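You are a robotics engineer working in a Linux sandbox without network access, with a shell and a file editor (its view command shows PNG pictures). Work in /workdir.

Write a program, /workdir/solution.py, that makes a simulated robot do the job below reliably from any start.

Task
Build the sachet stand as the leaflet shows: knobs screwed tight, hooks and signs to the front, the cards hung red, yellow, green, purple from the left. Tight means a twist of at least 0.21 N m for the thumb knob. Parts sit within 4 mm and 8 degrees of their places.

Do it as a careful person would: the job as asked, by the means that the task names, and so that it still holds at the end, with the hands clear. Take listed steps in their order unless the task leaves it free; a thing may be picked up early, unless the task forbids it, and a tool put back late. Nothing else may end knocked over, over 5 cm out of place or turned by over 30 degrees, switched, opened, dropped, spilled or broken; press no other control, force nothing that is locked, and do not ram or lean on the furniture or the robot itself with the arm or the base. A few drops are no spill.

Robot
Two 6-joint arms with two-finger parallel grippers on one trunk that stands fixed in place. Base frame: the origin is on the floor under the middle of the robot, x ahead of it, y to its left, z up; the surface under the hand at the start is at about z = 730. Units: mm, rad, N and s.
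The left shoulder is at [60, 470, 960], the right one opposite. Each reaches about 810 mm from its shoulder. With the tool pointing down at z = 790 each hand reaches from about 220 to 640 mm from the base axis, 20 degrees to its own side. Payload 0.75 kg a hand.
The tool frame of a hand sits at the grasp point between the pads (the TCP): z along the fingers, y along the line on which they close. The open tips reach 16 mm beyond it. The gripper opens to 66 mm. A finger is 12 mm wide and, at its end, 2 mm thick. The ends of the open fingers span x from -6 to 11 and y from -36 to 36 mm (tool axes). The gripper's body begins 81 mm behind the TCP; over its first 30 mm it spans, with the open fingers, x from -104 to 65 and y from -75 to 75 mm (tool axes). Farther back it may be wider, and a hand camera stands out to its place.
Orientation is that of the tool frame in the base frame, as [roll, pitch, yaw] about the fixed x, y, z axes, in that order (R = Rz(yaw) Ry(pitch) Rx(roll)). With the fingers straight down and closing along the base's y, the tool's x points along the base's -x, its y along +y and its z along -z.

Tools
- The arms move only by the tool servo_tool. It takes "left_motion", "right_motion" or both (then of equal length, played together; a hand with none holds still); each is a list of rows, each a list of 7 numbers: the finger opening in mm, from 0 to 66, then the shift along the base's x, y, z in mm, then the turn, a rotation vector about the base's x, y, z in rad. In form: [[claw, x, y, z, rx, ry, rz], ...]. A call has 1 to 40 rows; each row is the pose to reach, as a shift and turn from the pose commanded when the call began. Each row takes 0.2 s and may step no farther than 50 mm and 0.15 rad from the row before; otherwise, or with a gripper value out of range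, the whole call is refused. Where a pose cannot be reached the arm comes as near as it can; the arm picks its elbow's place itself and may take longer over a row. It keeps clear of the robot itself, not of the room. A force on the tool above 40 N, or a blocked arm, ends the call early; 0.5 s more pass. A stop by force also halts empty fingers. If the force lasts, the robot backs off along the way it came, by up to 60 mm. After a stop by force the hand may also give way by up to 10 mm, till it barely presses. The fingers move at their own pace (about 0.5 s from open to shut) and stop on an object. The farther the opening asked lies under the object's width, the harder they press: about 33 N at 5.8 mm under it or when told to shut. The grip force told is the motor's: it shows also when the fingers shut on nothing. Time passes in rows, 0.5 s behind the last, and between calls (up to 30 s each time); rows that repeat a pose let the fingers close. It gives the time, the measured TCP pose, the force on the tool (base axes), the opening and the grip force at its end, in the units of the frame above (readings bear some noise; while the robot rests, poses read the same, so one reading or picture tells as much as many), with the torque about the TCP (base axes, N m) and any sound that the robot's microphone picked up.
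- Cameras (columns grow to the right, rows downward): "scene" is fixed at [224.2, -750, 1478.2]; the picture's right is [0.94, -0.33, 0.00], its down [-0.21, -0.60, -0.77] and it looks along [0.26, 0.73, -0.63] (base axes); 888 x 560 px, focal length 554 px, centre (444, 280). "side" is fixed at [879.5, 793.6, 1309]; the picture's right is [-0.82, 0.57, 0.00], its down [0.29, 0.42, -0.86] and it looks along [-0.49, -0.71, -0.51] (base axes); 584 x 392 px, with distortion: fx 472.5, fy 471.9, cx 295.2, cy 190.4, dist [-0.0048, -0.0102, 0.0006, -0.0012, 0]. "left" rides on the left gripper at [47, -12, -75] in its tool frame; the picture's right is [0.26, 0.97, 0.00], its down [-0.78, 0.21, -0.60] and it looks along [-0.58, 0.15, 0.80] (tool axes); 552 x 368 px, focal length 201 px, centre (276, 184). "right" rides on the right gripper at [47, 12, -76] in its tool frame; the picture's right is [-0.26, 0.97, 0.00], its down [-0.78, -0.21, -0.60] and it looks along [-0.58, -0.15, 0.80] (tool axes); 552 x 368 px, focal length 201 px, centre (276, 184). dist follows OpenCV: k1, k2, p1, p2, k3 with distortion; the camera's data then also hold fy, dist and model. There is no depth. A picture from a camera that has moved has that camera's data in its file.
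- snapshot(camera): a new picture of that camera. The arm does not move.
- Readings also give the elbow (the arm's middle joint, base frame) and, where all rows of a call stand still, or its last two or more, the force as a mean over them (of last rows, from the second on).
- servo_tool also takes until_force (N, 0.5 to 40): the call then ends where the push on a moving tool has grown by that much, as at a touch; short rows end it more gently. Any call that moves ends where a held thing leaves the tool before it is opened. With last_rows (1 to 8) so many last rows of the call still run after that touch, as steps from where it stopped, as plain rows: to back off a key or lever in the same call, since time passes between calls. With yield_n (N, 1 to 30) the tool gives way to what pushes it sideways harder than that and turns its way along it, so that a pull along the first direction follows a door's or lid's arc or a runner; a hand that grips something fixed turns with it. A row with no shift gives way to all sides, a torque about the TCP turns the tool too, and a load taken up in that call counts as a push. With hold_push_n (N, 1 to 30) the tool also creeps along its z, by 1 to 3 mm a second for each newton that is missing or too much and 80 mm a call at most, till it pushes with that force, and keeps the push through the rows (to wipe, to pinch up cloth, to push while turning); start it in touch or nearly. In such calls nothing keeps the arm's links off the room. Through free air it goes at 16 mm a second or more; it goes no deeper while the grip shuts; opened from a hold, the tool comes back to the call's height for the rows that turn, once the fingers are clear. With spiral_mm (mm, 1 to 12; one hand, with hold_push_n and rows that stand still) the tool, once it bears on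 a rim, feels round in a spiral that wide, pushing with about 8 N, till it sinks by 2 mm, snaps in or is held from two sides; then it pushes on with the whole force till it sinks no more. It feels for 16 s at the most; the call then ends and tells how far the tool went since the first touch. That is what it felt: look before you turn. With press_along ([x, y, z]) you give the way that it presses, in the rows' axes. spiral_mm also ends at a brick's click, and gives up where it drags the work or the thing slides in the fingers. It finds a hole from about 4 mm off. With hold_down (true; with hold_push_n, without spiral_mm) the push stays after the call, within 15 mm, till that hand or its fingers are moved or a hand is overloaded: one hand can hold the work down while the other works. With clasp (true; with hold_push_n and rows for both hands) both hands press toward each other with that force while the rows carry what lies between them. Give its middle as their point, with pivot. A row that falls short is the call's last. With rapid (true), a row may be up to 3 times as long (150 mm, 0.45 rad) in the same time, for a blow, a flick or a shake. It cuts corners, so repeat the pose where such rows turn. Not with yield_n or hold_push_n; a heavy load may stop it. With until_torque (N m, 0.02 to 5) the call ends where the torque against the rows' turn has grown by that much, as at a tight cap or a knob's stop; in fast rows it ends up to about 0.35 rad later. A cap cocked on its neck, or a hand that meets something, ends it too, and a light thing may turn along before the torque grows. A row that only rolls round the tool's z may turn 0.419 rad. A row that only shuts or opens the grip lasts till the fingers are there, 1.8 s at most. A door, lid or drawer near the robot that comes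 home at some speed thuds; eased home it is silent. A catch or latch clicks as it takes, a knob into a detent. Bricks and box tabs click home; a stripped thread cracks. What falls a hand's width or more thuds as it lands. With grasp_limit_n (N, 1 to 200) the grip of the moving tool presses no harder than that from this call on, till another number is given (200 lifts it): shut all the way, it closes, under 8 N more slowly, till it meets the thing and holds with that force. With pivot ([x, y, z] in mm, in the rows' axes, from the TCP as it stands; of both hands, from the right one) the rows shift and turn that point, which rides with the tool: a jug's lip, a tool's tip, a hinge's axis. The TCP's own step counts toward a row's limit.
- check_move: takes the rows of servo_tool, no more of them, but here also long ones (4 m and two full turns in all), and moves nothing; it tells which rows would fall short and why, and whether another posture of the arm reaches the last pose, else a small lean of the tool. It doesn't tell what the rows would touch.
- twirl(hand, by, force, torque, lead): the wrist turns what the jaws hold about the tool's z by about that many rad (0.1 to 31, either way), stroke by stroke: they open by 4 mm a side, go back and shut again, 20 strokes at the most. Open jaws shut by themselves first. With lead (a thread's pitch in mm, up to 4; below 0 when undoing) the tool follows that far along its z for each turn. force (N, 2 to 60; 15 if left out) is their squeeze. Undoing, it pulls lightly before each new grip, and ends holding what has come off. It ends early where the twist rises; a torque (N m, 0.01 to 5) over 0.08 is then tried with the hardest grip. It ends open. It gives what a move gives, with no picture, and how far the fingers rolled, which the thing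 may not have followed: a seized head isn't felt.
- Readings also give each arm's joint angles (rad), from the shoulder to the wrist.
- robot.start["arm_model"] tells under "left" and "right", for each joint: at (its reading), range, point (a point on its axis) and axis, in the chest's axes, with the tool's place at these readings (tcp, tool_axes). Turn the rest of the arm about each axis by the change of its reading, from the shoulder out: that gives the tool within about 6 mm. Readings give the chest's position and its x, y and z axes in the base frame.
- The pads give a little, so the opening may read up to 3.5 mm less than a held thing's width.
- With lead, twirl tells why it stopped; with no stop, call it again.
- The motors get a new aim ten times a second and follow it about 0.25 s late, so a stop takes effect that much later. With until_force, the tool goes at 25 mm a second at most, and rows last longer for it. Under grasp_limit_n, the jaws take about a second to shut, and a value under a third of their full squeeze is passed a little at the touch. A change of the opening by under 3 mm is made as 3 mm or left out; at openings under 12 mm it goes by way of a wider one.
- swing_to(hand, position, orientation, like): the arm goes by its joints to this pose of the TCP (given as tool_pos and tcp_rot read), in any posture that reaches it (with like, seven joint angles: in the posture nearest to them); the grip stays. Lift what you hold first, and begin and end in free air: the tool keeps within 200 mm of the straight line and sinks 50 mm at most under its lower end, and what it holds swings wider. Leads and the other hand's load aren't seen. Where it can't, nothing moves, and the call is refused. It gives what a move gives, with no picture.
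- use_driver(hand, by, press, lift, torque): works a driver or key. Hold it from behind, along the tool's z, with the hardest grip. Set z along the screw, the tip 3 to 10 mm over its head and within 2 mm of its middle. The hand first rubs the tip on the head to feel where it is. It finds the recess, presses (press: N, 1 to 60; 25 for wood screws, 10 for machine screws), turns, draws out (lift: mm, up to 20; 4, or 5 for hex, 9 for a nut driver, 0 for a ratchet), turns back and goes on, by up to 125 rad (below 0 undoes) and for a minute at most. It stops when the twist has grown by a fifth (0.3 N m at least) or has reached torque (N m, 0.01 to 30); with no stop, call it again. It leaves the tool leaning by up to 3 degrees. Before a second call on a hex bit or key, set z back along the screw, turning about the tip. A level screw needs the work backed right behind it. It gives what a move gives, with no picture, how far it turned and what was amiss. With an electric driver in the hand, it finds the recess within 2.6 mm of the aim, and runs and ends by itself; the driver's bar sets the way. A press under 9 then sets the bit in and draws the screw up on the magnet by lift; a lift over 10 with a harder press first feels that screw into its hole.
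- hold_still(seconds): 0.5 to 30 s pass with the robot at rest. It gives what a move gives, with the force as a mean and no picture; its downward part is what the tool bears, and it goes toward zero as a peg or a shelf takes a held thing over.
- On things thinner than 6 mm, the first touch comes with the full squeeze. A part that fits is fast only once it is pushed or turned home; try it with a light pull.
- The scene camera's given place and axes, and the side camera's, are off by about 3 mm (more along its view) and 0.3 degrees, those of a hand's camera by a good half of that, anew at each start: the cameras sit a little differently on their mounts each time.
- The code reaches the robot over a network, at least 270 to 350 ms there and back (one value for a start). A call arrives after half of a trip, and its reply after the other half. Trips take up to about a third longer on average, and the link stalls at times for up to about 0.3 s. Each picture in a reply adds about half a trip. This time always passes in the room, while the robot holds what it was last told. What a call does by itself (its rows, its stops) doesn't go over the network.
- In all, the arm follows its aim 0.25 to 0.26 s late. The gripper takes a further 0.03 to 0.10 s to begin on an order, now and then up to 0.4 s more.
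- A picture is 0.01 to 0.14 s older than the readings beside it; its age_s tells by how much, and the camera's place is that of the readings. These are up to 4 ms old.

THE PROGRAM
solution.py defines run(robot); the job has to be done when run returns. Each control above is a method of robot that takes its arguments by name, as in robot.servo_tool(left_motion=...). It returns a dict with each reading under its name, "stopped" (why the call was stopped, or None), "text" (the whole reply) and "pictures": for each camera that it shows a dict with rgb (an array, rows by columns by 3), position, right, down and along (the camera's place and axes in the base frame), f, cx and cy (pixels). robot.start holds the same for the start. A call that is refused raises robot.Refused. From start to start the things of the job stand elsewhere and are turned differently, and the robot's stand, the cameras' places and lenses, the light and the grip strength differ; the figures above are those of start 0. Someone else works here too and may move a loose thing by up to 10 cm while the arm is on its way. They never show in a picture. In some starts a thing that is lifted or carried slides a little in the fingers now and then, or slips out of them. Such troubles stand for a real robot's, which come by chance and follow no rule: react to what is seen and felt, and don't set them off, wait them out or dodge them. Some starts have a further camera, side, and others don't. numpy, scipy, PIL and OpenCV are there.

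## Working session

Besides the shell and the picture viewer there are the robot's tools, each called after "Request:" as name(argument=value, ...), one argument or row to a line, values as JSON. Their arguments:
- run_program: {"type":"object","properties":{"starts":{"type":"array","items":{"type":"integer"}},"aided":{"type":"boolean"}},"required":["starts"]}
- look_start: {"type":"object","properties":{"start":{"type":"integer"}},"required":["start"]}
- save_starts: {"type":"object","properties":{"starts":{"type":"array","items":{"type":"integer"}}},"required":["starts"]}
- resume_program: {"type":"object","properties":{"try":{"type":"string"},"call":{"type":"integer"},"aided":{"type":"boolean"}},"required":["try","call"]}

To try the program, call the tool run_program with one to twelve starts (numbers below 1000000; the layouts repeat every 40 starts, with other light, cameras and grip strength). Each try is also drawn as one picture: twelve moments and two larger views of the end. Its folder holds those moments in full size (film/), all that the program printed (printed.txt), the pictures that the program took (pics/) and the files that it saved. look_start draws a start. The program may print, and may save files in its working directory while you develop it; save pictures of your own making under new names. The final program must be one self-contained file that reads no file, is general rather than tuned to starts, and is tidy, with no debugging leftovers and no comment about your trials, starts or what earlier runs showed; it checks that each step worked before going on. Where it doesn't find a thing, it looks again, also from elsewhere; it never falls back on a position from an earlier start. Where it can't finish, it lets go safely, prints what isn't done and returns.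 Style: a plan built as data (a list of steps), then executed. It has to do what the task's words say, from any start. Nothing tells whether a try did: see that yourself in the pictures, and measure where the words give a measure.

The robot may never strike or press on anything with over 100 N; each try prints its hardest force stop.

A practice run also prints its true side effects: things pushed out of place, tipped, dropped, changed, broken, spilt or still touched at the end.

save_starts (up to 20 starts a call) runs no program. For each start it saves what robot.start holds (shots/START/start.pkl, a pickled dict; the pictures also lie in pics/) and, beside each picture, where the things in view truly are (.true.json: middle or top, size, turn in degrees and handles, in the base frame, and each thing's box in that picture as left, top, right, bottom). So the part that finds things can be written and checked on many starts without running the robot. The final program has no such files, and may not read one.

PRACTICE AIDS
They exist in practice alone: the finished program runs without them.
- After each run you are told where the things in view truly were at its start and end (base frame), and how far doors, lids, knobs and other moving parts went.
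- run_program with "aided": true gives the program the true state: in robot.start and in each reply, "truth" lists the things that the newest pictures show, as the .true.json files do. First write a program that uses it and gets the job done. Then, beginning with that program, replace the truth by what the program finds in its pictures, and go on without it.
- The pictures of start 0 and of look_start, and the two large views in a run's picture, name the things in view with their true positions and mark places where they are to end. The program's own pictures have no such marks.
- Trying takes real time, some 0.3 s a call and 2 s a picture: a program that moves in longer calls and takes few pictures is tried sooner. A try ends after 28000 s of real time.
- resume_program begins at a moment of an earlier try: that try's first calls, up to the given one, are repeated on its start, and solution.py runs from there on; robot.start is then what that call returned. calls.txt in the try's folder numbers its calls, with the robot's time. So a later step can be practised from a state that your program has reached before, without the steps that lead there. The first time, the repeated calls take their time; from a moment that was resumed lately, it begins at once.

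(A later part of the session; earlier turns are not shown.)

Request:
run_program(
  starts=[7,22,13,3,36,10,2,6,9,29,32,35],
  aided=true,
)

```text
start 7: the program ran to its end; ended at 750 s after 327 calls; force stops 6, the hardest at 40 N; side effects: none; picture: runs/042_start7/film.png
truly, at the start (base frame, mm): sachet stand foot middle [513.0, -16.0, 755.0], turned -16.0 degrees; sachet price plate middle [393.0, -315.0, 764.0], turned -82.0 degrees; cross bar middle [495.0, 468.0, 753.0], turned 7.0 degrees; square post middle [611.0, 429.0, 851.0], turned -83.0 degrees; square post middle [620.0, 360.0, 851.0], turned -83.0 degrees; display hook middle [427.0, 400.0, 754.0], turned -83.0 degrees; display hook middle [433.0, 353.0, 754.0], turned -83.0 degrees; display hook middle [440.0, 305.0, 754.0], turned -83.0 degrees; display hook middle [470.0, 268.0, 749.0], turned -90.0 degrees; spice header middle [482.0, -303.0, 769.0], turned -82.0 degrees; chilli sachet card middle [602.0, -255.0, 813.0], turned -82.0 degrees; turmeric sachet card middle [619.0, -381.0, 813.0], turned -82.0 degrees; mint sachet card middle [593.0, -191.0, 813.0], turned -82.0 degrees; masala sachet card middle [610.0, -318.0, 813.0], turned -82.0 degrees; thumb knob middle [633.0, 296.0, 746.0], turned -83.0 degrees; thumb knob middle [580.0, 274.0, 746.0], turned -118.0 degrees
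truly, at the end (base frame, mm): sachet stand foot middle [374.0, 7.0, 755.0], turned -91.0 degrees; sachet price plate middle [327.0, 9.0, 764.0], turned -91.0 degrees; cross bar middle [511.0, 485.0, 753.0], turned 11.0 degrees; square post middle [631.0, 457.0, 851.0], turned -79.0 degrees; square post middle [645.0, 389.0, 851.0], turned -79.0 degrees; display hook middle [450.0, 417.0, 753.0], turned -79.0 degrees; display hook middle [459.0, 369.0, 753.0], turned -79.0 degrees; display hook middle [468.0, 323.0, 753.0], turned -79.0 degrees; display hook middle [500.0, 287.0, 749.0], turned -84.0 degrees; spice header middle [483.0, -303.0, 769.0], turned -82.0 degrees; chilli sachet card middle [602.0, -255.0, 813.0], turned -82.0 degrees; turmeric sachet card middle [619.0, -381.0, 813.0], turned -82.0 degrees; mint sachet card middle [594.0, -191.0, 813.0], turned -82.0 degrees; masala sachet card middle [611.0, -318.0, 813.0], turned -82.0 degrees; thumb knob middle [660.0, 323.0, 746.0], turned -78.0 degrees; thumb knob middle [609.0, 298.0, 746.0], turned -115.0 degrees
failed at 4 put the price plate into its holder

start 22: the program ran to its end; ended at 551 s after 229 calls; force stops 3, the hardest at 40 N; side effects: none; picture: runs/042_start22/film.png
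truly, at the start (base frame, mm): sachet stand foot middle [482.0, -1.0, 755.0], turned 179.0 degrees; sachet price plate middle [369.0, -277.0, 764.0], turned -89.0 degrees; cross bar middle [507.0, 482.0, 753.0], turned -4.0 degrees; square post middle [614.0, 422.0, 851.0], turned -94.0 degrees; square post middle [609.0, 352.0, 851.0], turned -94.0 degrees; display hook middle [428.0, 429.0, 754.0], turned -94.0 degrees; display hook middle [425.0, 382.0, 754.0], turned -94.0 degrees; display hook middle [422.0, 334.0, 754.0], turned -94.0 degrees; display hook middle [422.0, 257.0, 742.0], turned 76.0 degrees; spice header middle [459.0, -275.0, 769.0], turned -89.0 degrees; chilli sachet card middle [584.0, -241.0, 813.0], turned -89.0 degrees; turmeric sachet card middle [587.0, -368.0, 813.0], turned -89.0 degrees; mint sachet card middle [582.0, -177.0, 813.0], turned -89.0 degrees; masala sachet card middle [585.0, -305.0, 813.0], turned -89.0 degrees; thumb knob middle [610.0, 287.0, 746.0], turned -94.0 degrees; thumb knob middle [540.0, 292.0, 746.0], turned -94.0 degrees
truly, at the end (base frame, mm): sachet stand foot middle [361.0, 9.0, 755.0], turned -92.0 degrees; sachet price plate middle [315.0, 11.0, 764.0], turned -92.0 degrees; cross bar middle [507.0, 482.0, 753.0], turned -4.0 degrees; square post middle [614.0, 422.0, 851.0], turned -94.0 degrees; square post middle [609.0, 352.0, 851.0], turned -94.0 degrees; display hook middle [428.0, 429.0, 754.0], turned -94.0 degrees; display hook middle [425.0, 382.0, 754.0], turned -94.0 degrees; display hook middle [422.0, 334.0, 754.0], turned -94.0 degrees; display hook middle [410.0, 264.0, 742.0], turned 67.0 degrees; spice header middle [459.0, -275.0, 769.0], turned -89.0 degrees; chilli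 sachet card middle [583.0, -240.0, 813.0], turned -89.0 degrees; turmeric sachet card middle [586.0, -368.0, 813.0], turned -89.0 degrees; mint sachet card middle [582.0, -177.0, 813.0], turned -89.0 degrees; masala sachet card middle [585.0, -304.0, 813.0], turned -89.0 degrees; thumb knob middle [610.0, 287.0, 746.0], turned -94.0 degrees; thumb knob middle [540.0, 292.0, 746.0], turned -94.0 degrees
failed at 4 put the price plate into its holder

start 13: the program ran to its end; ended at 520 s after 210 calls; force stops 0; side effects: none; picture: runs/042_start13/film.png
truly, at the start (base frame, mm): sachet stand foot middle [430.0, 14.0, 755.0], turned 9.0 degrees; sachet price plate middle [331.0, -355.0, 764.0], turned -78.0 degrees; cross bar middle [445.0, 376.0, 753.0], turned 3.0 degrees; square post middle [558.0, 329.0, 851.0], turned -87.0 degrees; square post middle [562.0, 259.0, 851.0], turned -87.0 degrees; display hook middle [373.0, 313.0, 754.0], turned -87.0 degrees; display hook middle [376.0, 266.0, 754.0], turned -87.0 degrees; display hook middle [378.0, 218.0, 754.0], turned -87.0 degrees; display hook middle [381.0, 170.0, 754.0], turned -87.0 degrees; spice header middle [419.0, -336.0, 769.0], turned -78.0 degrees; chilli sachet card middle [534.0, -278.0, 813.0], turned -78.0 degrees; turmeric sachet card middle [561.0, -403.0, 813.0], turned -78.0 degrees; mint sachet card middle [521.0, -216.0, 813.0], turned -78.0 degrees; masala sachet card middle [548.0, -341.0, 813.0], turned -78.0 degrees; thumb knob middle [571.0, 194.0, 746.0], turned -87.0 degrees; thumb knob middle [501.0, 190.0, 746.0], turned -87.0 degrees
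truly, at the end (base frame, mm): sachet stand foot middle [320.0, -58.0, 755.0], turned -91.0 degrees; sachet price plate middle [274.0, -57.0, 764.0], turned -91.0 degrees; cross bar middle [445.0, 376.0, 753.0], turned 3.0 degrees; square post middle [558.0, 329.0, 851.0], turned -87.0 degrees; square post middle [562.0, 259.0, 851.0], turned -87.0 degrees; display hook middle [373.0, 313.0, 754.0], turned -87.0 degrees; display hook middle [376.0, 266.0, 754.0], turned -87.0 degrees; display hook middle [378.0, 218.0, 754.0], turned -87.0 degrees; display hook middle [381.0, 170.0, 754.0], turned -87.0 degrees; spice header middle [419.0, -337.0, 769.0], turned -78.0 degrees; chilli sachet card middle [534.0, -279.0, 813.0], turned -78.0 degrees; turmeric sachet card middle [562.0, -404.0, 813.0], turned -78.0 degrees; mint sachet card middle [523.0, -216.0, 813.0], turned -78.0 degrees; masala sachet card middle [548.0, -342.0, 813.0], turned -78.0 degrees; thumb knob middle [571.0, 194.0, 746.0], turned -87.0 degrees; thumb knob middle [501.0, 190.0, 746.0], turned -87.0 degrees
failed at 4 put the price plate into its holder

start 3: the simulator could not run this start; take another

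start 36: the program ran to its end; ended at 218 s after 88 calls; force stops 0; side effects: none; picture: runs/042_start36/film.png
truly, at the start (base frame, mm): sachet stand foot middle [419.0, -18.0, 755.0], turned -54.0 degrees; sachet price plate middle [356.0, -358.0, 764.0], turned -94.0 degrees; cross bar middle [436.0, 404.0, 753.0], turned 0.0 degrees; square post middle [546.0, 350.0, 851.0], turned -90.0 degrees; square post middle [546.0, 280.0, 851.0], turned -90.0 degrees; display hook middle [360.0, 346.0, 754.0], turned -90.0 degrees; display hook middle [360.0, 298.0, 754.0], turned -90.0 degrees; display hook middle [360.0, 250.0, 754.0], turned -90.0 degrees; display hook middle [360.0, 202.0, 754.0], turned -90.0 degrees; spice header middle [445.0, -364.0, 769.0], turned -94.0 degrees; chilli sachet card middle [572.0, -339.0, 813.0], turned -94.0 degrees; turmeric sachet card middle [564.0, -467.0, 813.0], turned -94.0 degrees; mint sachet card middle [576.0, -276.0, 813.0], turned -94.0 degrees; masala sachet card middle [568.0, -403.0, 813.0], turned -94.0 degrees; thumb knob middle [551.0, 215.0, 746.0], turned -90.0 degrees; thumb knob middle [471.0, 229.0, 746.0], turned -63.0 degrees
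truly, at the end (base frame, mm): sachet stand foot middle [320.0, -29.0, 755.0], turned -91.0 degrees; sachet price plate middle [273.0, -29.0, 764.0], turned -91.0 degrees; cross bar middle [436.0, 404.0, 753.0], turned 0.0 degrees; square post middle [546.0, 350.0, 851.0], turned -90.0 degrees; square post middle [546.0, 280.0, 851.0], turned -90.0 degrees; display hook middle [360.0, 346.0, 754.0], turned -90.0 degrees; display hook middle [360.0, 298.0, 754.0], turned -90.0 degrees; display hook middle [360.0, 250.0, 754.0], turned -90.0 degrees; display hook middle [360.0, 202.0, 754.0], turned -90.0 degrees; spice header middle [446.0, -364.0, 769.0], turned -94.0 degrees; chilli sachet card middle [573.0, -339.0, 813.0], turned -94.0 degrees; turmeric sachet card middle [565.0, -467.0, 813.0], turned -94.0 degrees; mint sachet card middle [576.0, -276.0, 813.0], turned -94.0 degrees; masala sachet card middle [569.0, -403.0, 813.0], turned -94.0 degrees; thumb knob middle [551.0, 215.0, 746.0], turned -90.0 degrees; thumb knob middle [471.0, 229.0, 746.0], turned -63.0 degrees
failed at 4 put the price plate into its holder

start 10: the program ran to its end; ended at 255 s after 96 calls; force stops 0; side effects: none; picture: runs/042_start10/film.png
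truly, at the start (base frame, mm): sachet stand foot middle [420.0, -86.0, 755.0], turned -176.0 degrees; sachet price plate middle [320.0, -411.0, 764.0], turned -93.0 degrees; cross bar middle [460.0, 371.0, 753.0], turned 3.0 degrees; square post middle [573.0, 323.0, 851.0], turned -87.0 degrees; square post middle [576.0, 253.0, 851.0], turned -87.0 degrees; display hook middle [387.0, 309.0, 754.0], turned -87.0 degrees; display hook middle [390.0, 261.0, 754.0], turned -87.0 degrees; display hook middle [392.0, 213.0, 754.0], turned -87.0 degrees; display hook middle [394.0, 166.0, 754.0], turned -87.0 degrees; spice header middle [410.0, -415.0, 769.0], turned -93.0 degrees; chilli sachet card middle [536.0, -389.0, 813.0], turned -93.0 degrees; turmeric sachet card middle [530.0, -517.0, 813.0], turned -93.0 degrees; mint sachet card middle [539.0, -325.0, 813.0], turned -93.0 degrees; masala sachet card middle [533.0, -453.0, 813.0], turned -93.0 degrees; thumb knob middle [584.0, 188.0, 746.0], turned -87.0 degrees; thumb knob middle [499.0, 177.0, 746.0], turned -23.0 degrees
truly, at the end (base frame, mm): sachet stand foot middle [324.0, -63.0, 755.0], turned -92.0 degrees; sachet price plate middle [278.0, -62.0, 764.0], turned -92.0 degrees; cross bar middle [460.0, 371.0, 753.0], turned 3.0 degrees; square post middle [573.0, 323.0, 851.0], turned -87.0 degrees; square post middle [576.0, 253.0, 851.0], turned -87.0 degrees; display hook middle [387.0, 309.0, 754.0], turned -87.0 degrees; display hook middle [390.0, 261.0, 754.0], turned -87.0 degrees; display hook middle [392.0, 213.0, 754.0], turned -87.0 degrees; display hook middle [394.0, 166.0, 754.0], turned -87.0 degrees; spice header middle [410.0, -415.0, 769.0], turned -93.0 degrees; chilli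 sachet card middle [536.0, -389.0, 813.0], turned -93.0 degrees; turmeric sachet card middle [530.0, -517.0, 813.0], turned -93.0 degrees; mint sachet card middle [539.0, -325.0, 813.0], turned -93.0 degrees; masala sachet card middle [533.0, -453.0, 813.0], turned -93.0 degrees; thumb knob middle [584.0, 188.0, 746.0], turned -87.0 degrees; thumb knob middle [499.0, 177.0, 746.0], turned -23.0 degrees
failed at 4 put the price plate into its holder

start 2: the program ran to its end; ended at 689 s after 315 calls; force stops 12, the hardest at 40 N; side effects: none; picture: runs/042_start2/film.png
truly, at the start (base frame, mm): sachet stand foot middle [447.0, -36.0, 755.0], turned -160.0 degrees; sachet price plate middle [340.0, -385.0, 764.0], turned -83.0 degrees; cross bar middle [424.0, 429.0, 746.0], turned 158.0 degrees; square post middle [575.0, 317.0, 851.0], turned -99.0 degrees; square post middle [564.0, 248.0, 851.0], turned -99.0 degrees; display hook middle [391.0, 340.0, 754.0], turned -99.0 degrees; display hook middle [383.0, 293.0, 754.0], turned -99.0 degrees; display hook middle [376.0, 245.0, 754.0], turned -99.0 degrees; display hook middle [369.0, 198.0, 754.0], turned -99.0 degrees; spice header middle [430.0, -374.0, 769.0], turned -83.0 degrees; chilli sachet card middle [550.0, -326.0, 813.0], turned -83.0 degrees; turmeric sachet card middle [566.0, -453.0, 813.0], turned -83.0 degrees; mint sachet card middle [542.0, -263.0, 813.0], turned -83.0 degrees; masala sachet card middle [558.0, -390.0, 813.0], turned -83.0 degrees; thumb knob middle [559.0, 183.0, 746.0], turned -99.0 degrees; thumb knob middle [490.0, 193.0, 746.0], turned -99.0 degrees
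truly, at the end (base frame, mm): sachet stand foot middle [319.0, -47.0, 755.0], turned -91.0 degrees; sachet price plate middle [274.0, -46.0, 764.0], turned -91.0 degrees; cross bar middle [424.0, 429.0, 746.0], turned 158.0 degrees; square post middle [575.0, 317.0, 851.0], turned -99.0 degrees; square post middle [564.0, 248.0, 851.0], turned -99.0 degrees; display hook middle [391.0, 340.0, 754.0], turned -99.0 degrees; display hook middle [383.0, 293.0, 754.0], turned -99.0 degrees; display hook middle [376.0, 245.0, 754.0], turned -99.0 degrees; display hook middle [369.0, 198.0, 754.0], turned -99.0 degrees; spice header middle [430.0, -377.0, 769.0], turned -82.0 degrees; chilli sachet card middle [549.0, -328.0, 813.0], turned -82.0 degrees; turmeric sachet card middle [568.0, -454.0, 813.0], turned -82.0 degrees; mint sachet card middle [540.0, -265.0, 813.0], turned -82.0 degrees; masala sachet card middle [559.0, -391.0, 813.0], turned -82.0 degrees; thumb knob middle [559.0, 183.0, 746.0], turned -99.0 degrees; thumb knob middle [490.0, 193.0, 746.0], turned -99.0 degrees
failed at 4 put the price plate into its holder

start 6: the program ran to its end; ended at 1322 s after 489 calls; force stops 23, the hardest at 47 N; side effects: none; picture: runs/042_start6/film.png
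truly, at the start (base frame, mm): sachet stand foot middle [484.0, -24.0, 755.0], turned 10.0 degrees; sachet price plate middle [399.0, -277.0, 764.0], turned -100.0 degrees; cross bar middle [526.0, 427.0, 753.0], turned 167.0 degrees; square post middle [605.0, 354.0, 851.0], turned -93.0 degrees; square post middle [601.0, 285.0, 851.0], turned -93.0 degrees; display hook middle [419.0, 361.0, 754.0], turned -93.0 degrees; display hook middle [417.0, 313.0, 754.0], turned -93.0 degrees; display hook middle [435.0, 272.0, 749.0], turned -92.0 degrees; display hook middle [411.0, 217.0, 754.0], turned -93.0 degrees; spice header middle [487.0, -293.0, 769.0], turned -100.0 degrees; chilli sachet card middle [616.0, -283.0, 813.0], turned -100.0 degrees; turmeric sachet card middle [594.0, -409.0, 813.0], turned -100.0 degrees; mint sachet card middle [627.0, -220.0, 813.0], turned -100.0 degrees; masala sachet card middle [605.0, -346.0, 813.0], turned -100.0 degrees; thumb knob middle [602.0, 219.0, 746.0], turned -93.0 degrees; thumb knob middle [532.0, 224.0, 746.0], turned -93.0 degrees
truly, at the end (base frame, mm): sachet stand foot middle [362.0, 11.0, 755.0], turned -87.0 degrees; sachet price plate middle [315.0, 9.0, 764.0], turned -87.0 degrees; cross bar middle [528.0, 430.0, 753.0], turned 166.0 degrees; square post middle [606.0, 356.0, 851.0], turned -94.0 degrees; square post middle [601.0, 286.0, 851.0], turned -94.0 degrees; display hook middle [420.0, 364.0, 754.0], turned -94.0 degrees; display hook middle [417.0, 317.0, 754.0], turned -94.0 degrees; display hook middle [435.0, 276.0, 749.0], turned -92.0 degrees; display hook middle [410.0, 221.0, 754.0], turned -94.0 degrees; spice header middle [486.0, -296.0, 769.0], turned -98.0 degrees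; chilli sachet card middle [614.0, -283.0, 813.0], turned -98.0 degrees; turmeric sachet card middle [596.0, -410.0, 813.0], turned -98.0 degrees; mint sachet card middle [623.0, -220.0, 813.0], turned -98.0 degrees; masala sachet card middle [605.0, -347.0, 813.0], turned -98.0 degrees; thumb knob middle [601.0, 221.0, 746.0], turned -94.0 degrees; thumb knob middle [531.0, 226.0, 746.0], turned -94.0 degrees
failed at 4 put the price plate into its holder

start 9: the program ran to its end; ended at 386 s after 164 calls; force stops 3, the hardest at 40 N; side effects: none; picture: runs/042_start9/film.png
truly, at the start (base frame, mm): sachet stand foot middle [524.0, -112.0, 755.0], turned 91.0 degrees; sachet price plate middle [335.0, -420.0, 764.0], turned -97.0 degrees; cross bar middle [614.0, 318.0, 750.0], turned -3.0 degrees; square post middle [591.0, 244.0, 851.0], turned -91.0 degrees; square post middle [589.0, 174.0, 851.0], turned -91.0 degrees; display hook middle [484.0, 262.0, 743.0], turned 88.0 degrees; display hook middle [404.0, 195.0, 754.0], turned -91.0 degrees; display hook middle [403.0, 147.0, 754.0], turned -91.0 degrees; display hook middle [402.0, 99.0, 754.0], turned -91.0 degrees; spice header middle [424.0, -430.0, 769.0], turned -97.0 degrees; chilli sachet card middle [552.0, -413.0, 813.0], turned -97.0 degrees; turmeric sachet card middle [537.0, -540.0, 813.0], turned -97.0 degrees; mint sachet card middle [559.0, -349.0, 813.0], turned -97.0 degrees; masala sachet card middle [545.0, -477.0, 813.0], turned -97.0 degrees; thumb knob middle [593.0, 109.0, 746.0], turned -91.0 degrees; thumb knob middle [540.0, 123.0, 746.0], turned 89.0 degrees
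truly, at the end (base frame, mm): sachet stand foot middle [338.0, -117.0, 755.0], turned -89.0 degrees; sachet price plate middle [291.0, -118.0, 764.0], turned -89.0 degrees; cross bar middle [614.0, 318.0, 750.0], turned -3.0 degrees; square post middle [591.0, 244.0, 851.0], turned -91.0 degrees; square post middle [589.0, 174.0, 851.0], turned -91.0 degrees; display hook middle [484.0, 262.0, 743.0], turned 88.0 degrees; display hook middle [404.0, 195.0, 754.0], turned -91.0 degrees; display hook middle [403.0, 147.0, 754.0], turned -91.0 degrees; display hook middle [402.0, 99.0, 754.0], turned -91.0 degrees; spice header middle [424.0, -430.0, 769.0], turned -97.0 degrees; chilli sachet card middle [552.0, -413.0, 813.0], turned -97.0 degrees; turmeric sachet card middle [537.0, -540.0, 813.0], turned -97.0 degrees; mint sachet card middle [559.0, -349.0, 813.0], turned -97.0 degrees; masala sachet card middle [544.0, -477.0, 813.0], turned -97.0 degrees; thumb knob middle [593.0, 109.0, 746.0], turned -91.0 degrees; thumb knob middle [540.0, 123.0, 746.0], turned 89.0 degrees
failed at 4 put the price plate into its holder

start 29: the simulator could not run this start; take another

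start 32: the program ran to its end; ended at 421 s after 162 calls; force stops 1, the hardest at 40 N; side effects: none; picture: runs/042_start32/film.png
truly, at the start (base frame, mm): sachet stand foot middle [512.0, -120.0, 755.0], turned -23.0 degrees; sachet price plate middle [404.0, -469.0, 764.0], turned -88.0 degrees; cross bar middle [495.0, 265.0, 753.0], turned 4.0 degrees; square post middle [609.0, 221.0, 851.0], turned -86.0 degrees; square post middle [614.0, 151.0, 851.0], turned -86.0 degrees; display hook middle [424.0, 202.0, 754.0], turned -86.0 degrees; display hook middle [428.0, 154.0, 754.0], turned -86.0 degrees; display hook middle [432.0, 106.0, 754.0], turned -86.0 degrees; display hook middle [435.0, 58.0, 754.0], turned -86.0 degrees; spice header middle [494.0, -466.0, 769.0], turned -88.0 degrees; chilli sachet card middle [618.0, -429.0, 813.0], turned -88.0 degrees; turmeric sachet card middle [623.0, -557.0, 813.0], turned -88.0 degrees; mint sachet card middle [615.0, -365.0, 813.0], turned -88.0 degrees; masala sachet card middle [620.0, -493.0, 813.0], turned -88.0 degrees; thumb knob middle [624.0, 87.0, 746.0], turned -86.0 degrees; thumb knob middle [555.0, 81.0, 746.0], turned -86.0 degrees
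truly, at the end (base frame, mm): sachet stand foot middle [371.0, -181.0, 755.0], turned -90.0 degrees; sachet price plate middle [325.0, -181.0, 764.0], turned -90.0 degrees; cross bar middle [495.0, 265.0, 753.0], turned 4.0 degrees; square post middle [609.0, 221.0, 851.0], turned -86.0 degrees; square post middle [614.0, 151.0, 851.0], turned -86.0 degrees; display hook middle [424.0, 202.0, 754.0], turned -86.0 degrees; display hook middle [428.0, 154.0, 754.0], turned -86.0 degrees; display hook middle [432.0, 106.0, 754.0], turned -86.0 degrees; display hook middle [435.0, 58.0, 754.0], turned -86.0 degrees; spice header middle [492.0, -465.0, 769.0], turned -88.0 degrees; chilli sachet card middle [616.0, -429.0, 813.0], turned -88.0 degrees; turmeric sachet card middle [621.0, -557.0, 813.0], turned -88.0 degrees; mint sachet card middle [613.0, -365.0, 813.0], turned -88.0 degrees; masala sachet card middle [618.0, -493.0, 813.0], turned -88.0 degrees; thumb knob middle [624.0, 87.0, 746.0], turned -86.0 degrees; thumb knob middle [555.0, 81.0, 746.0], turned -86.0 degrees
failed at 4 put the price plate into its holder

start 35: the program ran to its end; ended at 821 s after 347 calls; force stops 6, the hardest at 40 N; side effects: none; picture: runs/042_start35/film.png
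truly, at the start (base frame, mm): sachet stand foot middle [483.0, -20.0, 755.0], turned 26.0 degrees; sachet price plate middle [381.0, -355.0, 764.0], turned -82.0 degrees; cross bar middle [455.0, 391.0, 749.0], turned 9.0 degrees; square post middle [604.0, 301.0, 851.0], turned -91.0 degrees; square post middle [603.0, 231.0, 851.0], turned -91.0 degrees; display hook middle [418.0, 299.0, 754.0], turned -91.0 degrees; display hook middle [418.0, 251.0, 754.0], turned -91.0 degrees; display hook middle [417.0, 203.0, 754.0], turned -91.0 degrees; display hook middle [416.0, 155.0, 754.0], turned -91.0 degrees; spice header middle [471.0, -343.0, 769.0], turned -82.0 degrees; chilli sachet card middle [590.0, -294.0, 813.0], turned -82.0 degrees; turmeric sachet card middle [608.0, -420.0, 813.0], turned -82.0 degrees; mint sachet card middle [581.0, -230.0, 813.0], turned -82.0 degrees; masala sachet card middle [599.0, -357.0, 813.0], turned -82.0 degrees; thumb knob middle [627.0, 151.0, 746.0], turned 112.0 degrees; thumb knob middle [537.0, 167.0, 746.0], turned -91.0 degrees
truly, at the end (base frame, mm): sachet stand foot middle [375.0, -60.0, 755.0], turned -88.0 degrees; sachet price plate middle [329.0, -62.0, 764.0], turned -88.0 degrees; cross bar middle [456.0, 392.0, 749.0], turned 9.0 degrees; square post middle [604.0, 302.0, 851.0], turned -91.0 degrees; square post middle [603.0, 232.0, 851.0], turned -91.0 degrees; display hook middle [419.0, 300.0, 754.0], turned -91.0 degrees; display hook middle [418.0, 252.0, 754.0], turned -91.0 degrees; display hook middle [417.0, 204.0, 754.0], turned -91.0 degrees; display hook middle [416.0, 156.0, 754.0], turned -91.0 degrees; spice header middle [471.0, -343.0, 769.0], turned -82.0 degrees; chilli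 sachet card middle [590.0, -294.0, 813.0], turned -82.0 degrees; turmeric sachet card middle [608.0, -421.0, 813.0], turned -82.0 degrees; mint sachet card middle [581.0, -230.0, 813.0], turned -82.0 degrees; masala sachet card middle [599.0, -357.0, 813.0], turned -82.0 degrees; thumb knob middle [627.0, 151.0, 746.0], turned 112.0 degrees; thumb knob middle [537.0, 168.0, 746.0], turned -91.0 degrees
failed at 4 put the price plate into its holder
```

```bash
cd /workdir; grep -a -A14 CRASH runs/042_start36/log.txt | cut -c1-160; cat v/dry.txt | cut -c1-220 | grep FAIL; wc -l v/dry.txt
```

```text
[85 209] CRASH Traceback (most recent call last):
  File "solution.py", line 2884, in go_on
    try: ok=c.carry_out(step)
            ~~~~~~~~~~~^^^^^^
  File "solution.py", line 2703, in carry_out
    step.action(self, *step.arguments)
    ~~~~~~~~~~~^^^^^^^^^^^^^^^^^^^^^^^
  File "solution.py", line 2608, in fit_sign
    self.bring(name, [name], [SIGN_SEATS[name]])
    ~~~~~~~~~~^^^^^^^^^^^^^^^^^^^^^^^^^^^^^^^^^^
  File "solution.py", line 2594, in bring
    self.let_go(errand.hand, errand.seat, KINDS[kind_of(errand.name)].opening)
    ~~~~~~~~~~~^^^^^^^^^^^^^^^^^^^^^^^^^^^^^^^^^^^^^^^^^^^^^^^^^^^^^^^^^^^^^^^
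  File "solution.py", line 2823, in g
    r=f(s,*a,**k); after(s,r,*a,**k); return r
32 19s foot(357,-170,-91) FAIL ['lay the cross bar on the posts: no hand can take the bar to its place', 'set the left knob on its stud: no hand can take the knob 1 to its place']
40 v/dry.txt
```

```bash
cd /workdir; grep -a -A25 CRASH runs/042_start36/log.txt | head -60; cat dev/log.py
```

```text
[85 209] CRASH Traceback (most recent call last):
  File "solution.py", line 2884, in go_on
    try: ok=c.carry_out(step)
            ~~~~~~~~~~~^^^^^^
  File "solution.py", line 2703, in carry_out
    step.action(self, *step.arguments)
    ~~~~~~~~~~~^^^^^^^^^^^^^^^^^^^^^^^
  File "solution.py", line 2608, in fit_sign
    self.bring(name, [name], [SIGN_SEATS[name]])
    ~~~~~~~~~~^^^^^^^^^^^^^^^^^^^^^^^^^^^^^^^^^^
  File "solution.py", line 2594, in bring
    self.let_go(errand.hand, errand.seat, KINDS[kind_of(errand.name)].opening)
    ~~~~~~~~~~~^^^^^^^^^^^^^^^^^^^^^^^^^^^^^^^^^^^^^^^^^^^^^^^^^^^^^^^^^^^^^^^
  File "solution.py", line 2823, in g
    r=f(s,*a,**k); after(s,r,*a,**k); return r
  File "solution.py", line 2258, in let_go
    for picture in pictures:
                   ^^^^^^^^
TypeError: 'NoneType' object is not iterable

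# ======== dev logging for the whole job
from itertools import groupby
def trace(name,after):
    f=getattr(Job,name)
    def g(s,*a,**k):
        r=f(s,*a,**k); after(s,r,*a,**k); return r
    setattr(Job,name,g)
def st(c,h,t):
    a=c.arms[h]; say(t,show(a.true_pose()),'gap %.1f sq %.0f'%(a.gap,a.squeeze),'F',a.force.round())
def table(c,edge):
    trays=np.array([corners(placed(c.pose(n),SHAPES[n].boxes[:1]))[0] for n in ('left tray','right tray')]); back,middle=trays[...,0].max(),trays[...,1].mean(); c.edge=edge
    c.fixed=np.concatenate([TABLE_TOP,boxes_from([((back+40,1200),(middle-280,middle+280),(TABLE,1020)),((back+170,1200),(-1500,1500),(TABLE,1500)),((edge,1200),(-1500,trays[...,1].min()-70),(TABLE,930)),((edge,1200),(trays[...,1].max()+260,1500),(TABLE,1100))])])
fl=lambda v:' '.join('%.1f'%x for x in v)
def sstate(c,h,seat):
    name=c.arms[h].held; C=c.estimate.doubt(name,seat.on,seat.corner)
    return '[%s | %s] sd %s Fz %.0f'%(fl(c.offset(name,seat)-seat.depth*Z),fl(deg(rotvec((inv(seat.frame(c.estimate))@c.pose(name))[:3,:3]))),fl(np.sqrt(np.diag(C)[:3])),c.arms[h].force[2])
KEYS={'post':'square post','hook':'display hook','knob':'thumb knob','bar':'cross bar','plate':'sachet price plate','header':'spice header','foot':'sachet stand foot','red':'chilli sachet card','yellow':'turmeric sachet card','green':'mint sachet card','purple':'masala sachet card'}
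def truth_of(c,name):
    key=KEYS.get(name.split()[0])
    if key not in TRUTH: return ''
    m=apply(c.pose(name),middle_of(name)); t=min(TRUTH[key],key=lambda t:norm(np.array(t['centre'])-m))
    return 'est %s y%.0f t%.0f truth d%s y%d t%d'%(m.round(),deg(yaw_of(c.pose(name))),angle_between(c.pose(name)[:3,2],Z),(np.array(t['centre'])-m).round(1),t['yaw'],t['tilt'])
trace('plan_drag',lambda c,p,*a: say('foot',show(c.pose('foot')),p and [(k,len(list(v))-1) for k,v in groupby(x[0] for x in p)]))
trace('pull',lambda c,r,hand,socket,grip,states: st(c,hand,'pulled %.0f'%r))
for nm in ('hover','feel_in','push_home'): trace(nm,lambda c,r,h,seat,*a,nm=nm,**k: say(nm,sstate(c,h,seat)))
def wit_(c,r,h,seat):
    if not c.witness: return say('NO WITNESS')
    p=apply(c.pose(c.arms[h].held),seat.corner); d=p-c.pose(OTHER[h])[:3,3]; e=p-c.pose(h)[:3,3]
    say('  witness far %.0f tilt %.0f toward %.0f vs own %.0f closing %.0f'%(norm(d),angle_between(d,-Z),deg(np.arctan2(d[1],d[0])),angle_between(d,e),angle_between(d,c.arms[h].true_pose()[:3,1])))
trace('call_witness',wit_)
def wat_(c,r,h,marks,*a):
    n=c.arms[h].held; T=c.estimate.relative(n,h+' tool')@pose(middle_of(n)); ref='bar' if 'bar' in c.fitted else 'foot'
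    say('  held',n,'in tool',fl(T[:3,3]),'|',truth_of(c,n)[4:].split('] ',1)[-1],'| ref',truth_of(c,ref).split('truth')[-1])
trace('watch',wat_)
trace('take',lambda c,r,h,name,*a,**k: st(c,h,'took '+name))
trace('lift',lambda c,r,h,*a,**k: st(c,h,'lifted'))
trace('hang',lambda c,r,h,seat: say('hung',sstate(c,h,seat)))
trace('way_for',lambda c,r,name,*a,**k: say('  way',name,round(r[0],1),r[1] and [(h,n,int(angle_between(KINDS[kind_of(name)].grips[n].pose[:3,2],-Z)),s.on,int(s.place[0,3])) for h,n,s in r[1]]))
trace('let_go',lambda c,r,h,seat,*a: say('seated',c.errand.name,fl(c.offset(c.errand.name,seat)),truth_of(c,c.errand.name)))
trace('roll',lambda c,r,h,ang,**k: say('  roll %.0f q6 %.0f twist %.2f'%(deg(ang),deg(c.arms[h].q[5]),c.arms[h].twist)))
trace('refind',lambda c,r,name: say('REFOUND',name,c.estimate.frames[name].parent,truth_of(c,name)))
trace('survey_left_tray',lambda c,r: [say('  found',n,c.estimate.frames[n].parent,truth_of(c,n)) for n in c.things() if 'tray' not in n]+[say('edge %.0f'%c.edge)])
_ev=Job.evidence; _sus=Job.suspect; _ver=Job.verify; _dec=Job.decide; _judge=Job.judge; LAST={}
def ev_(s,*a):
    LAST['ev']=r=_ev(s,*a); return r
def sus_(s,picture,name,*a):
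    t=np.trace(s.estimate.P); _sus(s,picture,name,*a)
    if np.trace(s.estimate.P)>t+1e-6: say('SHIFTED',name)
def ver_(s,hand,name,*a):
    T=s.pose(name)
    try: _ver(s,hand,name,*a)
    finally: say('  verify',name,'%.1f'%LAST.get('ev',0),'moved',fl(difference(T,s.pose(name))[0]),truth_of(s,name))
def judge_(s,*a):
    v=_judge(s,*a); LAST.setdefault('J',[]).append(v); return v
def dec_(s,name,*a):
    LAST['J']=J=[]; r=_dec(s,name,*a); J.sort(key=lambda v:-v.sum()); say('  decide',name,r[1],len(J),*[v.round(1) for v in J[:2]]); return r
Job.evidence,Job.suspect,Job.verify,Job.decide,Job.judge=ev_,sus_,ver_,dec_,judge_
_print=print
def print(*a,**k):
    if 'file' not in k and 'flush' not in k and SAVE[0]: say('!!',*a)
    else: _print(*a,**k)
def go_on(c,first,last=99):
    import traceback
    steps=list(PLAN[first:last])
    while steps:
        step=steps[0]; i=PLAN.index(step); say('==',i,step.title)
        try: ok=c.carry_out(step)
        except Exception: say('CRASH',traceback.format_exc()[-900:]); ok=False
        if not ok: _print('failed at',i,step.title); c.stand_down(); return
        steps,c.again=sorted(c.again,key=PLAN.index)+steps[1:],[]
        dump(c,'s%02d.pkl'%i)
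    _print('done; cpu %.0f'%time.process_time())
_bo=Job.borne_out
def bo_(s,name,pics):
    LAST['ev']=r=_bo(s,name,pics)
    if s.step and s.step.action==Job.inspect: say('  inspect',name,'%.1f'%r,truth_of(s,name).split('truth')[-1])
    return r
Job.borne_out=bo_
def resume(robot,run,start,tag):
    import glob
    d='/workdir/runs/%03d_start%d'%(run,start)
    return load((glob.glob(f'{d}/{tag}.pkl')+sorted(glob.glob(f'{d}/o/{tag}_*.pkl')))[0],Spy(robot))
def run(robot):
    go_on(Job(Spy(robot)),0)
```

```bash
cd /workdir; wc -c src/*; cat src/l_seat.py
```

```text
  2273 src/a_maths.py
  3357 src/b_kinematics.py
  6861 src/c_shape.py
  6491 src/d_parts.py
  5828 src/e_picture.py
 18210 src/f_estimate.py
  7977 src/g_arm.py
 14649 src/h_cell.py
 22685 src/i_find.py
  3342 src/j_hands.py
 12380 src/k_foot.py
 12000 src/l_seat.py
  5585 src/m_ways.py
  2116 src/n_bar.py
  3141 src/o_knobs.py
  2810 src/p_cards.py
 10046 src/z_job.py
139751 total


# ---------------------------------------------------------------- putting a held part into its seat

@dataclass
class Seat:
    """Where a part belongs on another, and how it finds its way in. Vectors are in the part's axes.

    The part comes down tilted so that its leading corner enters first, a little inside the hole. It is then rubbed
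    toward that corner of the hole and from side to side until it drops in.
    """
    on: str
    place: np.ndarray
    depth: float
    corner: tuple = (0, 0, 0)
    tilt: tuple = (0, 0)
    inset: tuple = (0, 0)
    slide: tuple = (0, 0)
    rub: tuple = (3, 3)
    press: float = 4.0
    force: float = 7.0
    aim: float = 0.8
    dip: float = 1.5
    toll: float = 0.0
    play: tuple = (0.5, 1.5, 0.2, 1.5)
    droop: float = 0.0
    skill: str = "insert"

    def frame(self, estimate):
        return estimate.pose(self.on) @ self.place

    def approach(self, height, tilted=1.0, inset=1.0):
        """The part's pose against its seated one, with its leading corner at that height above the rim."""
        toward = np.sign(self.corner[:2])
        R = turn(tilted * rad([-self.tilt[1] * toward[1], self.tilt[0] * toward[0], 0]))
        return pose(np.r_[-inset * toward * self.inset, self.depth + height] + self.corner - R @ self.corner, R)


CREEP = np.r_[0.6, 0.1, 0.6, rad([0.15, 1.2, 0.15])]
SLIDE = np.r_[4, 0.2, 4, rad([0.5, 7, 0.5])]


class Seating(FootWork):
    misses = 0

    def presume(self, name, seat):
        """Takes a part to rest in its seat, with no more doubt than its play there."""
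        T = inv(self.pose(seat.on)) @ seat.frame(self.estimate) @ pose(R=Rx(rad(seat.droop)))
        self.estimate.put(name, seat.on, T, np.zeros(6))
        self.estimate.loosen(name, spread(*seat.play), pose(seat.corner))

    def held_point(self, hand, point):
        arm = self.arms[hand]
        return apply(self.estimate.relative(arm.held, arm.tool), point)

    def offset(self, name, seat):
        """How far a part's leading corner is from its place, in the part's axes."""
        return apply(inv(seat.frame(self.estimate)) @ self.pose(name), seat.corner) - seat.corner

    def swayed(self, hand, q, point, shift):
        """Readings at which the wrist alone has moved a point of the tool sideways."""
        J = jacobian(hand, q, apply(forward(hand, q), point))[[0, 1, 5], 3:] * [[1], [1], [60]]
        return q + np.r_[0, 0, 0, np.linalg.solve(J.T @ J + 400 * np.eye(3), J.T @ np.r_[shift[:2], 0])]

    def feel_in(self, hand, seat, vigour=1.0, rounds=2.5):
        """Lands the part on the rim and rubs it about."""
        arm, frame, point = self.arms[hand], seat.frame(self.estimate), self.held_point(hand, seat.corner)
        axes, start = frame[:3, :2], self.offset(arm.held, seat)[2] - seat.depth
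        drop = lambda height: arm.solve(self.tool_for(hand, frame @ seat.approach(height)))
        path = [arm.q + drop(height) - drop(start) for height in np.linspace(start, min(start - 2, -seat.dip), 4)[1:]]
        landed = path[-1]
        path += [landed] * 2
        for share in np.linspace(0, 1, int(8 * rounds) + 1)[1:]:
            angle = 2 * np.pi * rounds * share
            shift = np.sign(seat.corner[:2]) * seat.slide * share + vigour * np.sqrt(share) * np.multiply(seat.rub, [np.cos(angle), np.sin(angle)])
            path.append(self.swayed(hand, landed, point, axes @ shift))
        path += [self.swayed(hand, landed, point, axes @ (np.sign(seat.corner[:2]) * seat.slide))] * 2
        force = np.r_[0, 0, 0, 0.4, np.linspace(0.8, 1.2, len(path) - 4)] * seat.press
        self.urge(hand, path, np.outer(force, arm.pressing(point, -Z)))

    def push_home(self, hand, seat, way, force, rock=1.5):
        """Brings the part upright over the middle of its seat, then pushes it down by that much, rocking a little."""
        arm = self.arms[hand]
        now, sunk, count = arm.true_pose(), self.sunk(hand, seat), int(way / 3) + 1
        upright = self.tool_for(hand, seat.frame(self.estimate) @ seat.approach(-sunk, 0, 0))
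        path = [arm.solve(between(now, upright, share, PAD)) for share in (0.5, 1, 1)]
        path += [arm.solve(shifted(upright, -Z * way * (i + 1) / count)) for i in range(count)]
        path += [self.swayed(hand, path[-1], PAD, shift) for shift in ring(0, 0, rock, 5)] + path[-1:]
        forces = np.r_[[0.5 * seat.press] * 3, np.linspace(seat.press, force, count), [force] * 6]
        self.urge(hand, path, np.outer(forces, arm.pressing(PAD, -Z)))

    def pads_on(self, name):
        return self.estimate.relative(self.estimate.frames[name].parent, name) @ pose(PAD)

    def call_witness(self, hand, seat):
        """Takes the idle hand's camera to where it tells most about how the held part stands to its seat."""
        arm, idle, estimate = self.arms[hand], self.arms[OTHER[hand]], self.estimate
        name, picture, point = arm.held, self.snap(hand), apply(self.pose(arm.held), seat.corner)
        seated = arm.boxes(arm.solve(self.tool_for(hand, seat.frame(estimate))), 50)
        obstacles, names = {idle.hand: np.concatenate([self.obstacles(idle.hand), seated])}, {name, *self.near(seat.on, 200)}
        outlooks = [self.easiest([o for far in (160, 230) for o in self.outlooks(idle.hand, point, far, way, far / 20)], obstacles)
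                    for way in slants((35, 55, 75), 30)]
        before, posture, options = estimate.save(), (idle.q, idle.load), []
        estimate.loosen(name, SLIDE, self.pads_on(name))
        estimate.P = prior = estimate.forecast(picture, names) + 0.05 * estimate.P
        picture.name = idle.hand
        for outlook in filter(lambda outlook: outlook.hand, outlooks):
            idle.q, estimate.P = idle.solve(outlook.pose), prior
            idle.load = gravity_load(idle.hand, idle.q)
            estimate.P = estimate.forecast(self.masked(picture), names)
            options.append((np.sqrt(np.trace(estimate.doubt(name, seat.on, seat.corner)[:3, :3])) + 0.012 * outlook.cost, outlook.pose))
        estimate.restore(before)
        (idle.q, idle.load), self.witness = posture, ()
        for _, T in sorted(options, key=cost_of)[:3]:
            with suppress(NoWay):
                self.travel(idle.hand, T)
                self.witness = (idle.hand,)
                return

    def watch(self, hand, marks, cameras=()):
        """Looks at the surroundings of a held part, then at the part, which may have slid in the fingers."""
        name, pads = self.arms[hand].held, self.pads_on(self.arms[hand].held)
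        pictures = [self.snap(camera) for camera in (*self.witness, hand, *cameras) if camera in self.grey]
        marks = [n for n in marks if n != name]
        fits = [self.look(picture.name, marks, picture) for picture in pictures]
        shares = [fit.share for fit in fits if sum(fit.counts.values()) > 150]
        if shares and max(shares) < 0.45:
            raise Lost(marks[0])
        self.estimate.loosen(name, CREEP, pads)
        self.suspect(pictures[:len(self.witness) + 1], name, SLIDE, pads)
        for picture in pictures:
            self.look(picture.name, [name], picture)
        return pictures

    def hover(self, hand, seat, height, marks, error=(0, 0)):
        """Holds the part just above the rim, as well aimed as the joints allow."""
        arm = self.arms[hand]
        for cameras in (() if self.witness else ("scene", "side"), (), ()):
            self.watch(hand, marks, cameras)
            goal = self.tool_for(hand, seat.frame(self.estimate) @ seat.approach(height) @ pose((*error, 0)))
            point, within = self.held_point(hand, seat.corner), tolerance(seat.aim, 2.5, 0.9)
            if arm.fewest_joints(goal, point, within)[1] < 1.4:
                return
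            self.settle(hand, goal, within, point, 3)

    def sunk(self, hand, seat):
        return seat.depth - self.offset(self.arms[hand].held, seat)[2]

    def lift(self, hand, snug, beyond=12.0):
        """Raises the held part; while it is still snug in a seat, in short pulls, so that it does not wedge."""
        arm = self.arms[hand]
        start, last, rock, up = arm.true_pose(), -9.0, 1.0, self.pose(arm.held)[:3, 2]
        up = up if snug and angle_between(up, Z) < 6 else Z
        for _ in range(int(snug / 12) + 8):
            risen = arm.true_pose()[2, 3] - start[2, 3]
            if risen > snug - 4:
                if risen < snug + beyond - 6:
                    clear = self.line(hand, shifted(start, max(snug + 6, risen + 6) * up), 8)
                    far = arm.solve(within_reach(hand, shifted(start, max(snug + beyond, risen + 12) * up), 600))
                    self.follow(hand, clear + [far] * bool(joint_room(far) > 0))
                return
            rock, last = (1.0 if risen > last + 3 else min(rock + 1.5, 6)), risen
            path = self.line(hand, shifted(start, (risen + (14 if rock == 1 else 8)) * up), 4)
            path += path[-1:] * 4 * (rock > 1)
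            path = [self.swayed(hand, q, PAD, shift) for q, shift in zip(path, ring(0, 0, rock, len(path)))] + path[-1:]
            self.urge(hand, path, arm.pressing(PAD, (0.5 + rock) * Z))
        self.rest(hand)
        raise Trouble(f"the {arm.held} is stuck")

    def press_in(self, hand, seat):
        """Pushes a part that has found its seat all the way home; tells whether it got there."""
        slow = 0
        while slow < (3 if self.sunk(hand, seat) > 5 else 1) and self.sunk(hand, seat) > 0.5:
            before = self.sunk(hand, seat)
            way = np.clip(seat.depth - before, 1, 4 if slow else 5 if before < 4 else 8 if before < 20 else 14)
            self.push_home(hand, seat, way, seat.force, 1.5 + 1.5 * slow)
            if self.sunk(hand, seat) > seat.depth - 2.5:
                return True
            slow = slow + 1 if self.sunk(hand, seat) < before + 2.5 else 0
        return False

    def insert(self, hand, seat):
        """Puts the held part into its seat, or lifts it out and tries again, aiming ever wider round the seat."""
        self.travel(hand, self.tool_for(hand, seat.frame(self.estimate) @ seat.approach(20)))
        self.call_witness(hand, seat)
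        marks = self.near(seat.on, 200)
        for _ in range(6):
            wide = np.clip(self.misses - 1, 0, 8) ** 0.5
            self.hover(hand, seat, 5, marks, wide * np.array([np.cos(2.4 * self.misses), np.sin(2.4 * self.misses)]))
            self.feel_in(hand, seat, 1 + 0.4 * min(self.misses, 3))
            if self.press_in(hand, seat):
                self.rest(hand)
                self.watch(hand, marks)
                if self.sunk(hand, seat) > max(seat.depth - 4, 0.4 * seat.depth):
                    return
            self.misses += 1
            self.lift(hand, self.sunk(hand, seat))
        raise Trouble(f"the {self.arms[hand].held} does not go in")

    def set_down(self, hand, seat):
        """Lowers the held part onto a flat place until it bears on it."""
        arm = self.arms[hand]
        self.travel(hand, self.tool_for(hand, seat.frame(self.estimate) @ seat.approach(20)))
        self.watch(hand, self.near(arm.held), ("scene", "side"))
        self.urge(hand, self.line(hand, self.tool_for(hand, seat.frame(self.estimate) @ seat.approach(-2)), 4))
        self.rest(hand)

    def sits(self, name, seat):
        return bool(np.all(np.abs(self.offset(name, seat)) < 3.5 + 2 * spread(*seat.play)[:3]))

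    def let_go(self, hand, seat, opening):
        """Leaves the held part in its seat, and sees that it sits there."""
        self.fingers(hand, opening)
        name = self.release(hand, seat.on)
        self.presume(name, seat)
        self.back_off(hand)
        pictures = self.verify(hand, name, self.near(name, 200), spread(4, 5))
        self.witness, self.misses = (), 0
        if not self.sits(name, seat):
            raise Trouble(f"the {name} does not sit in its place")
        self.presume(name, seat)
        for picture in pictures:
            self.look(picture.name, [name], picture)
```

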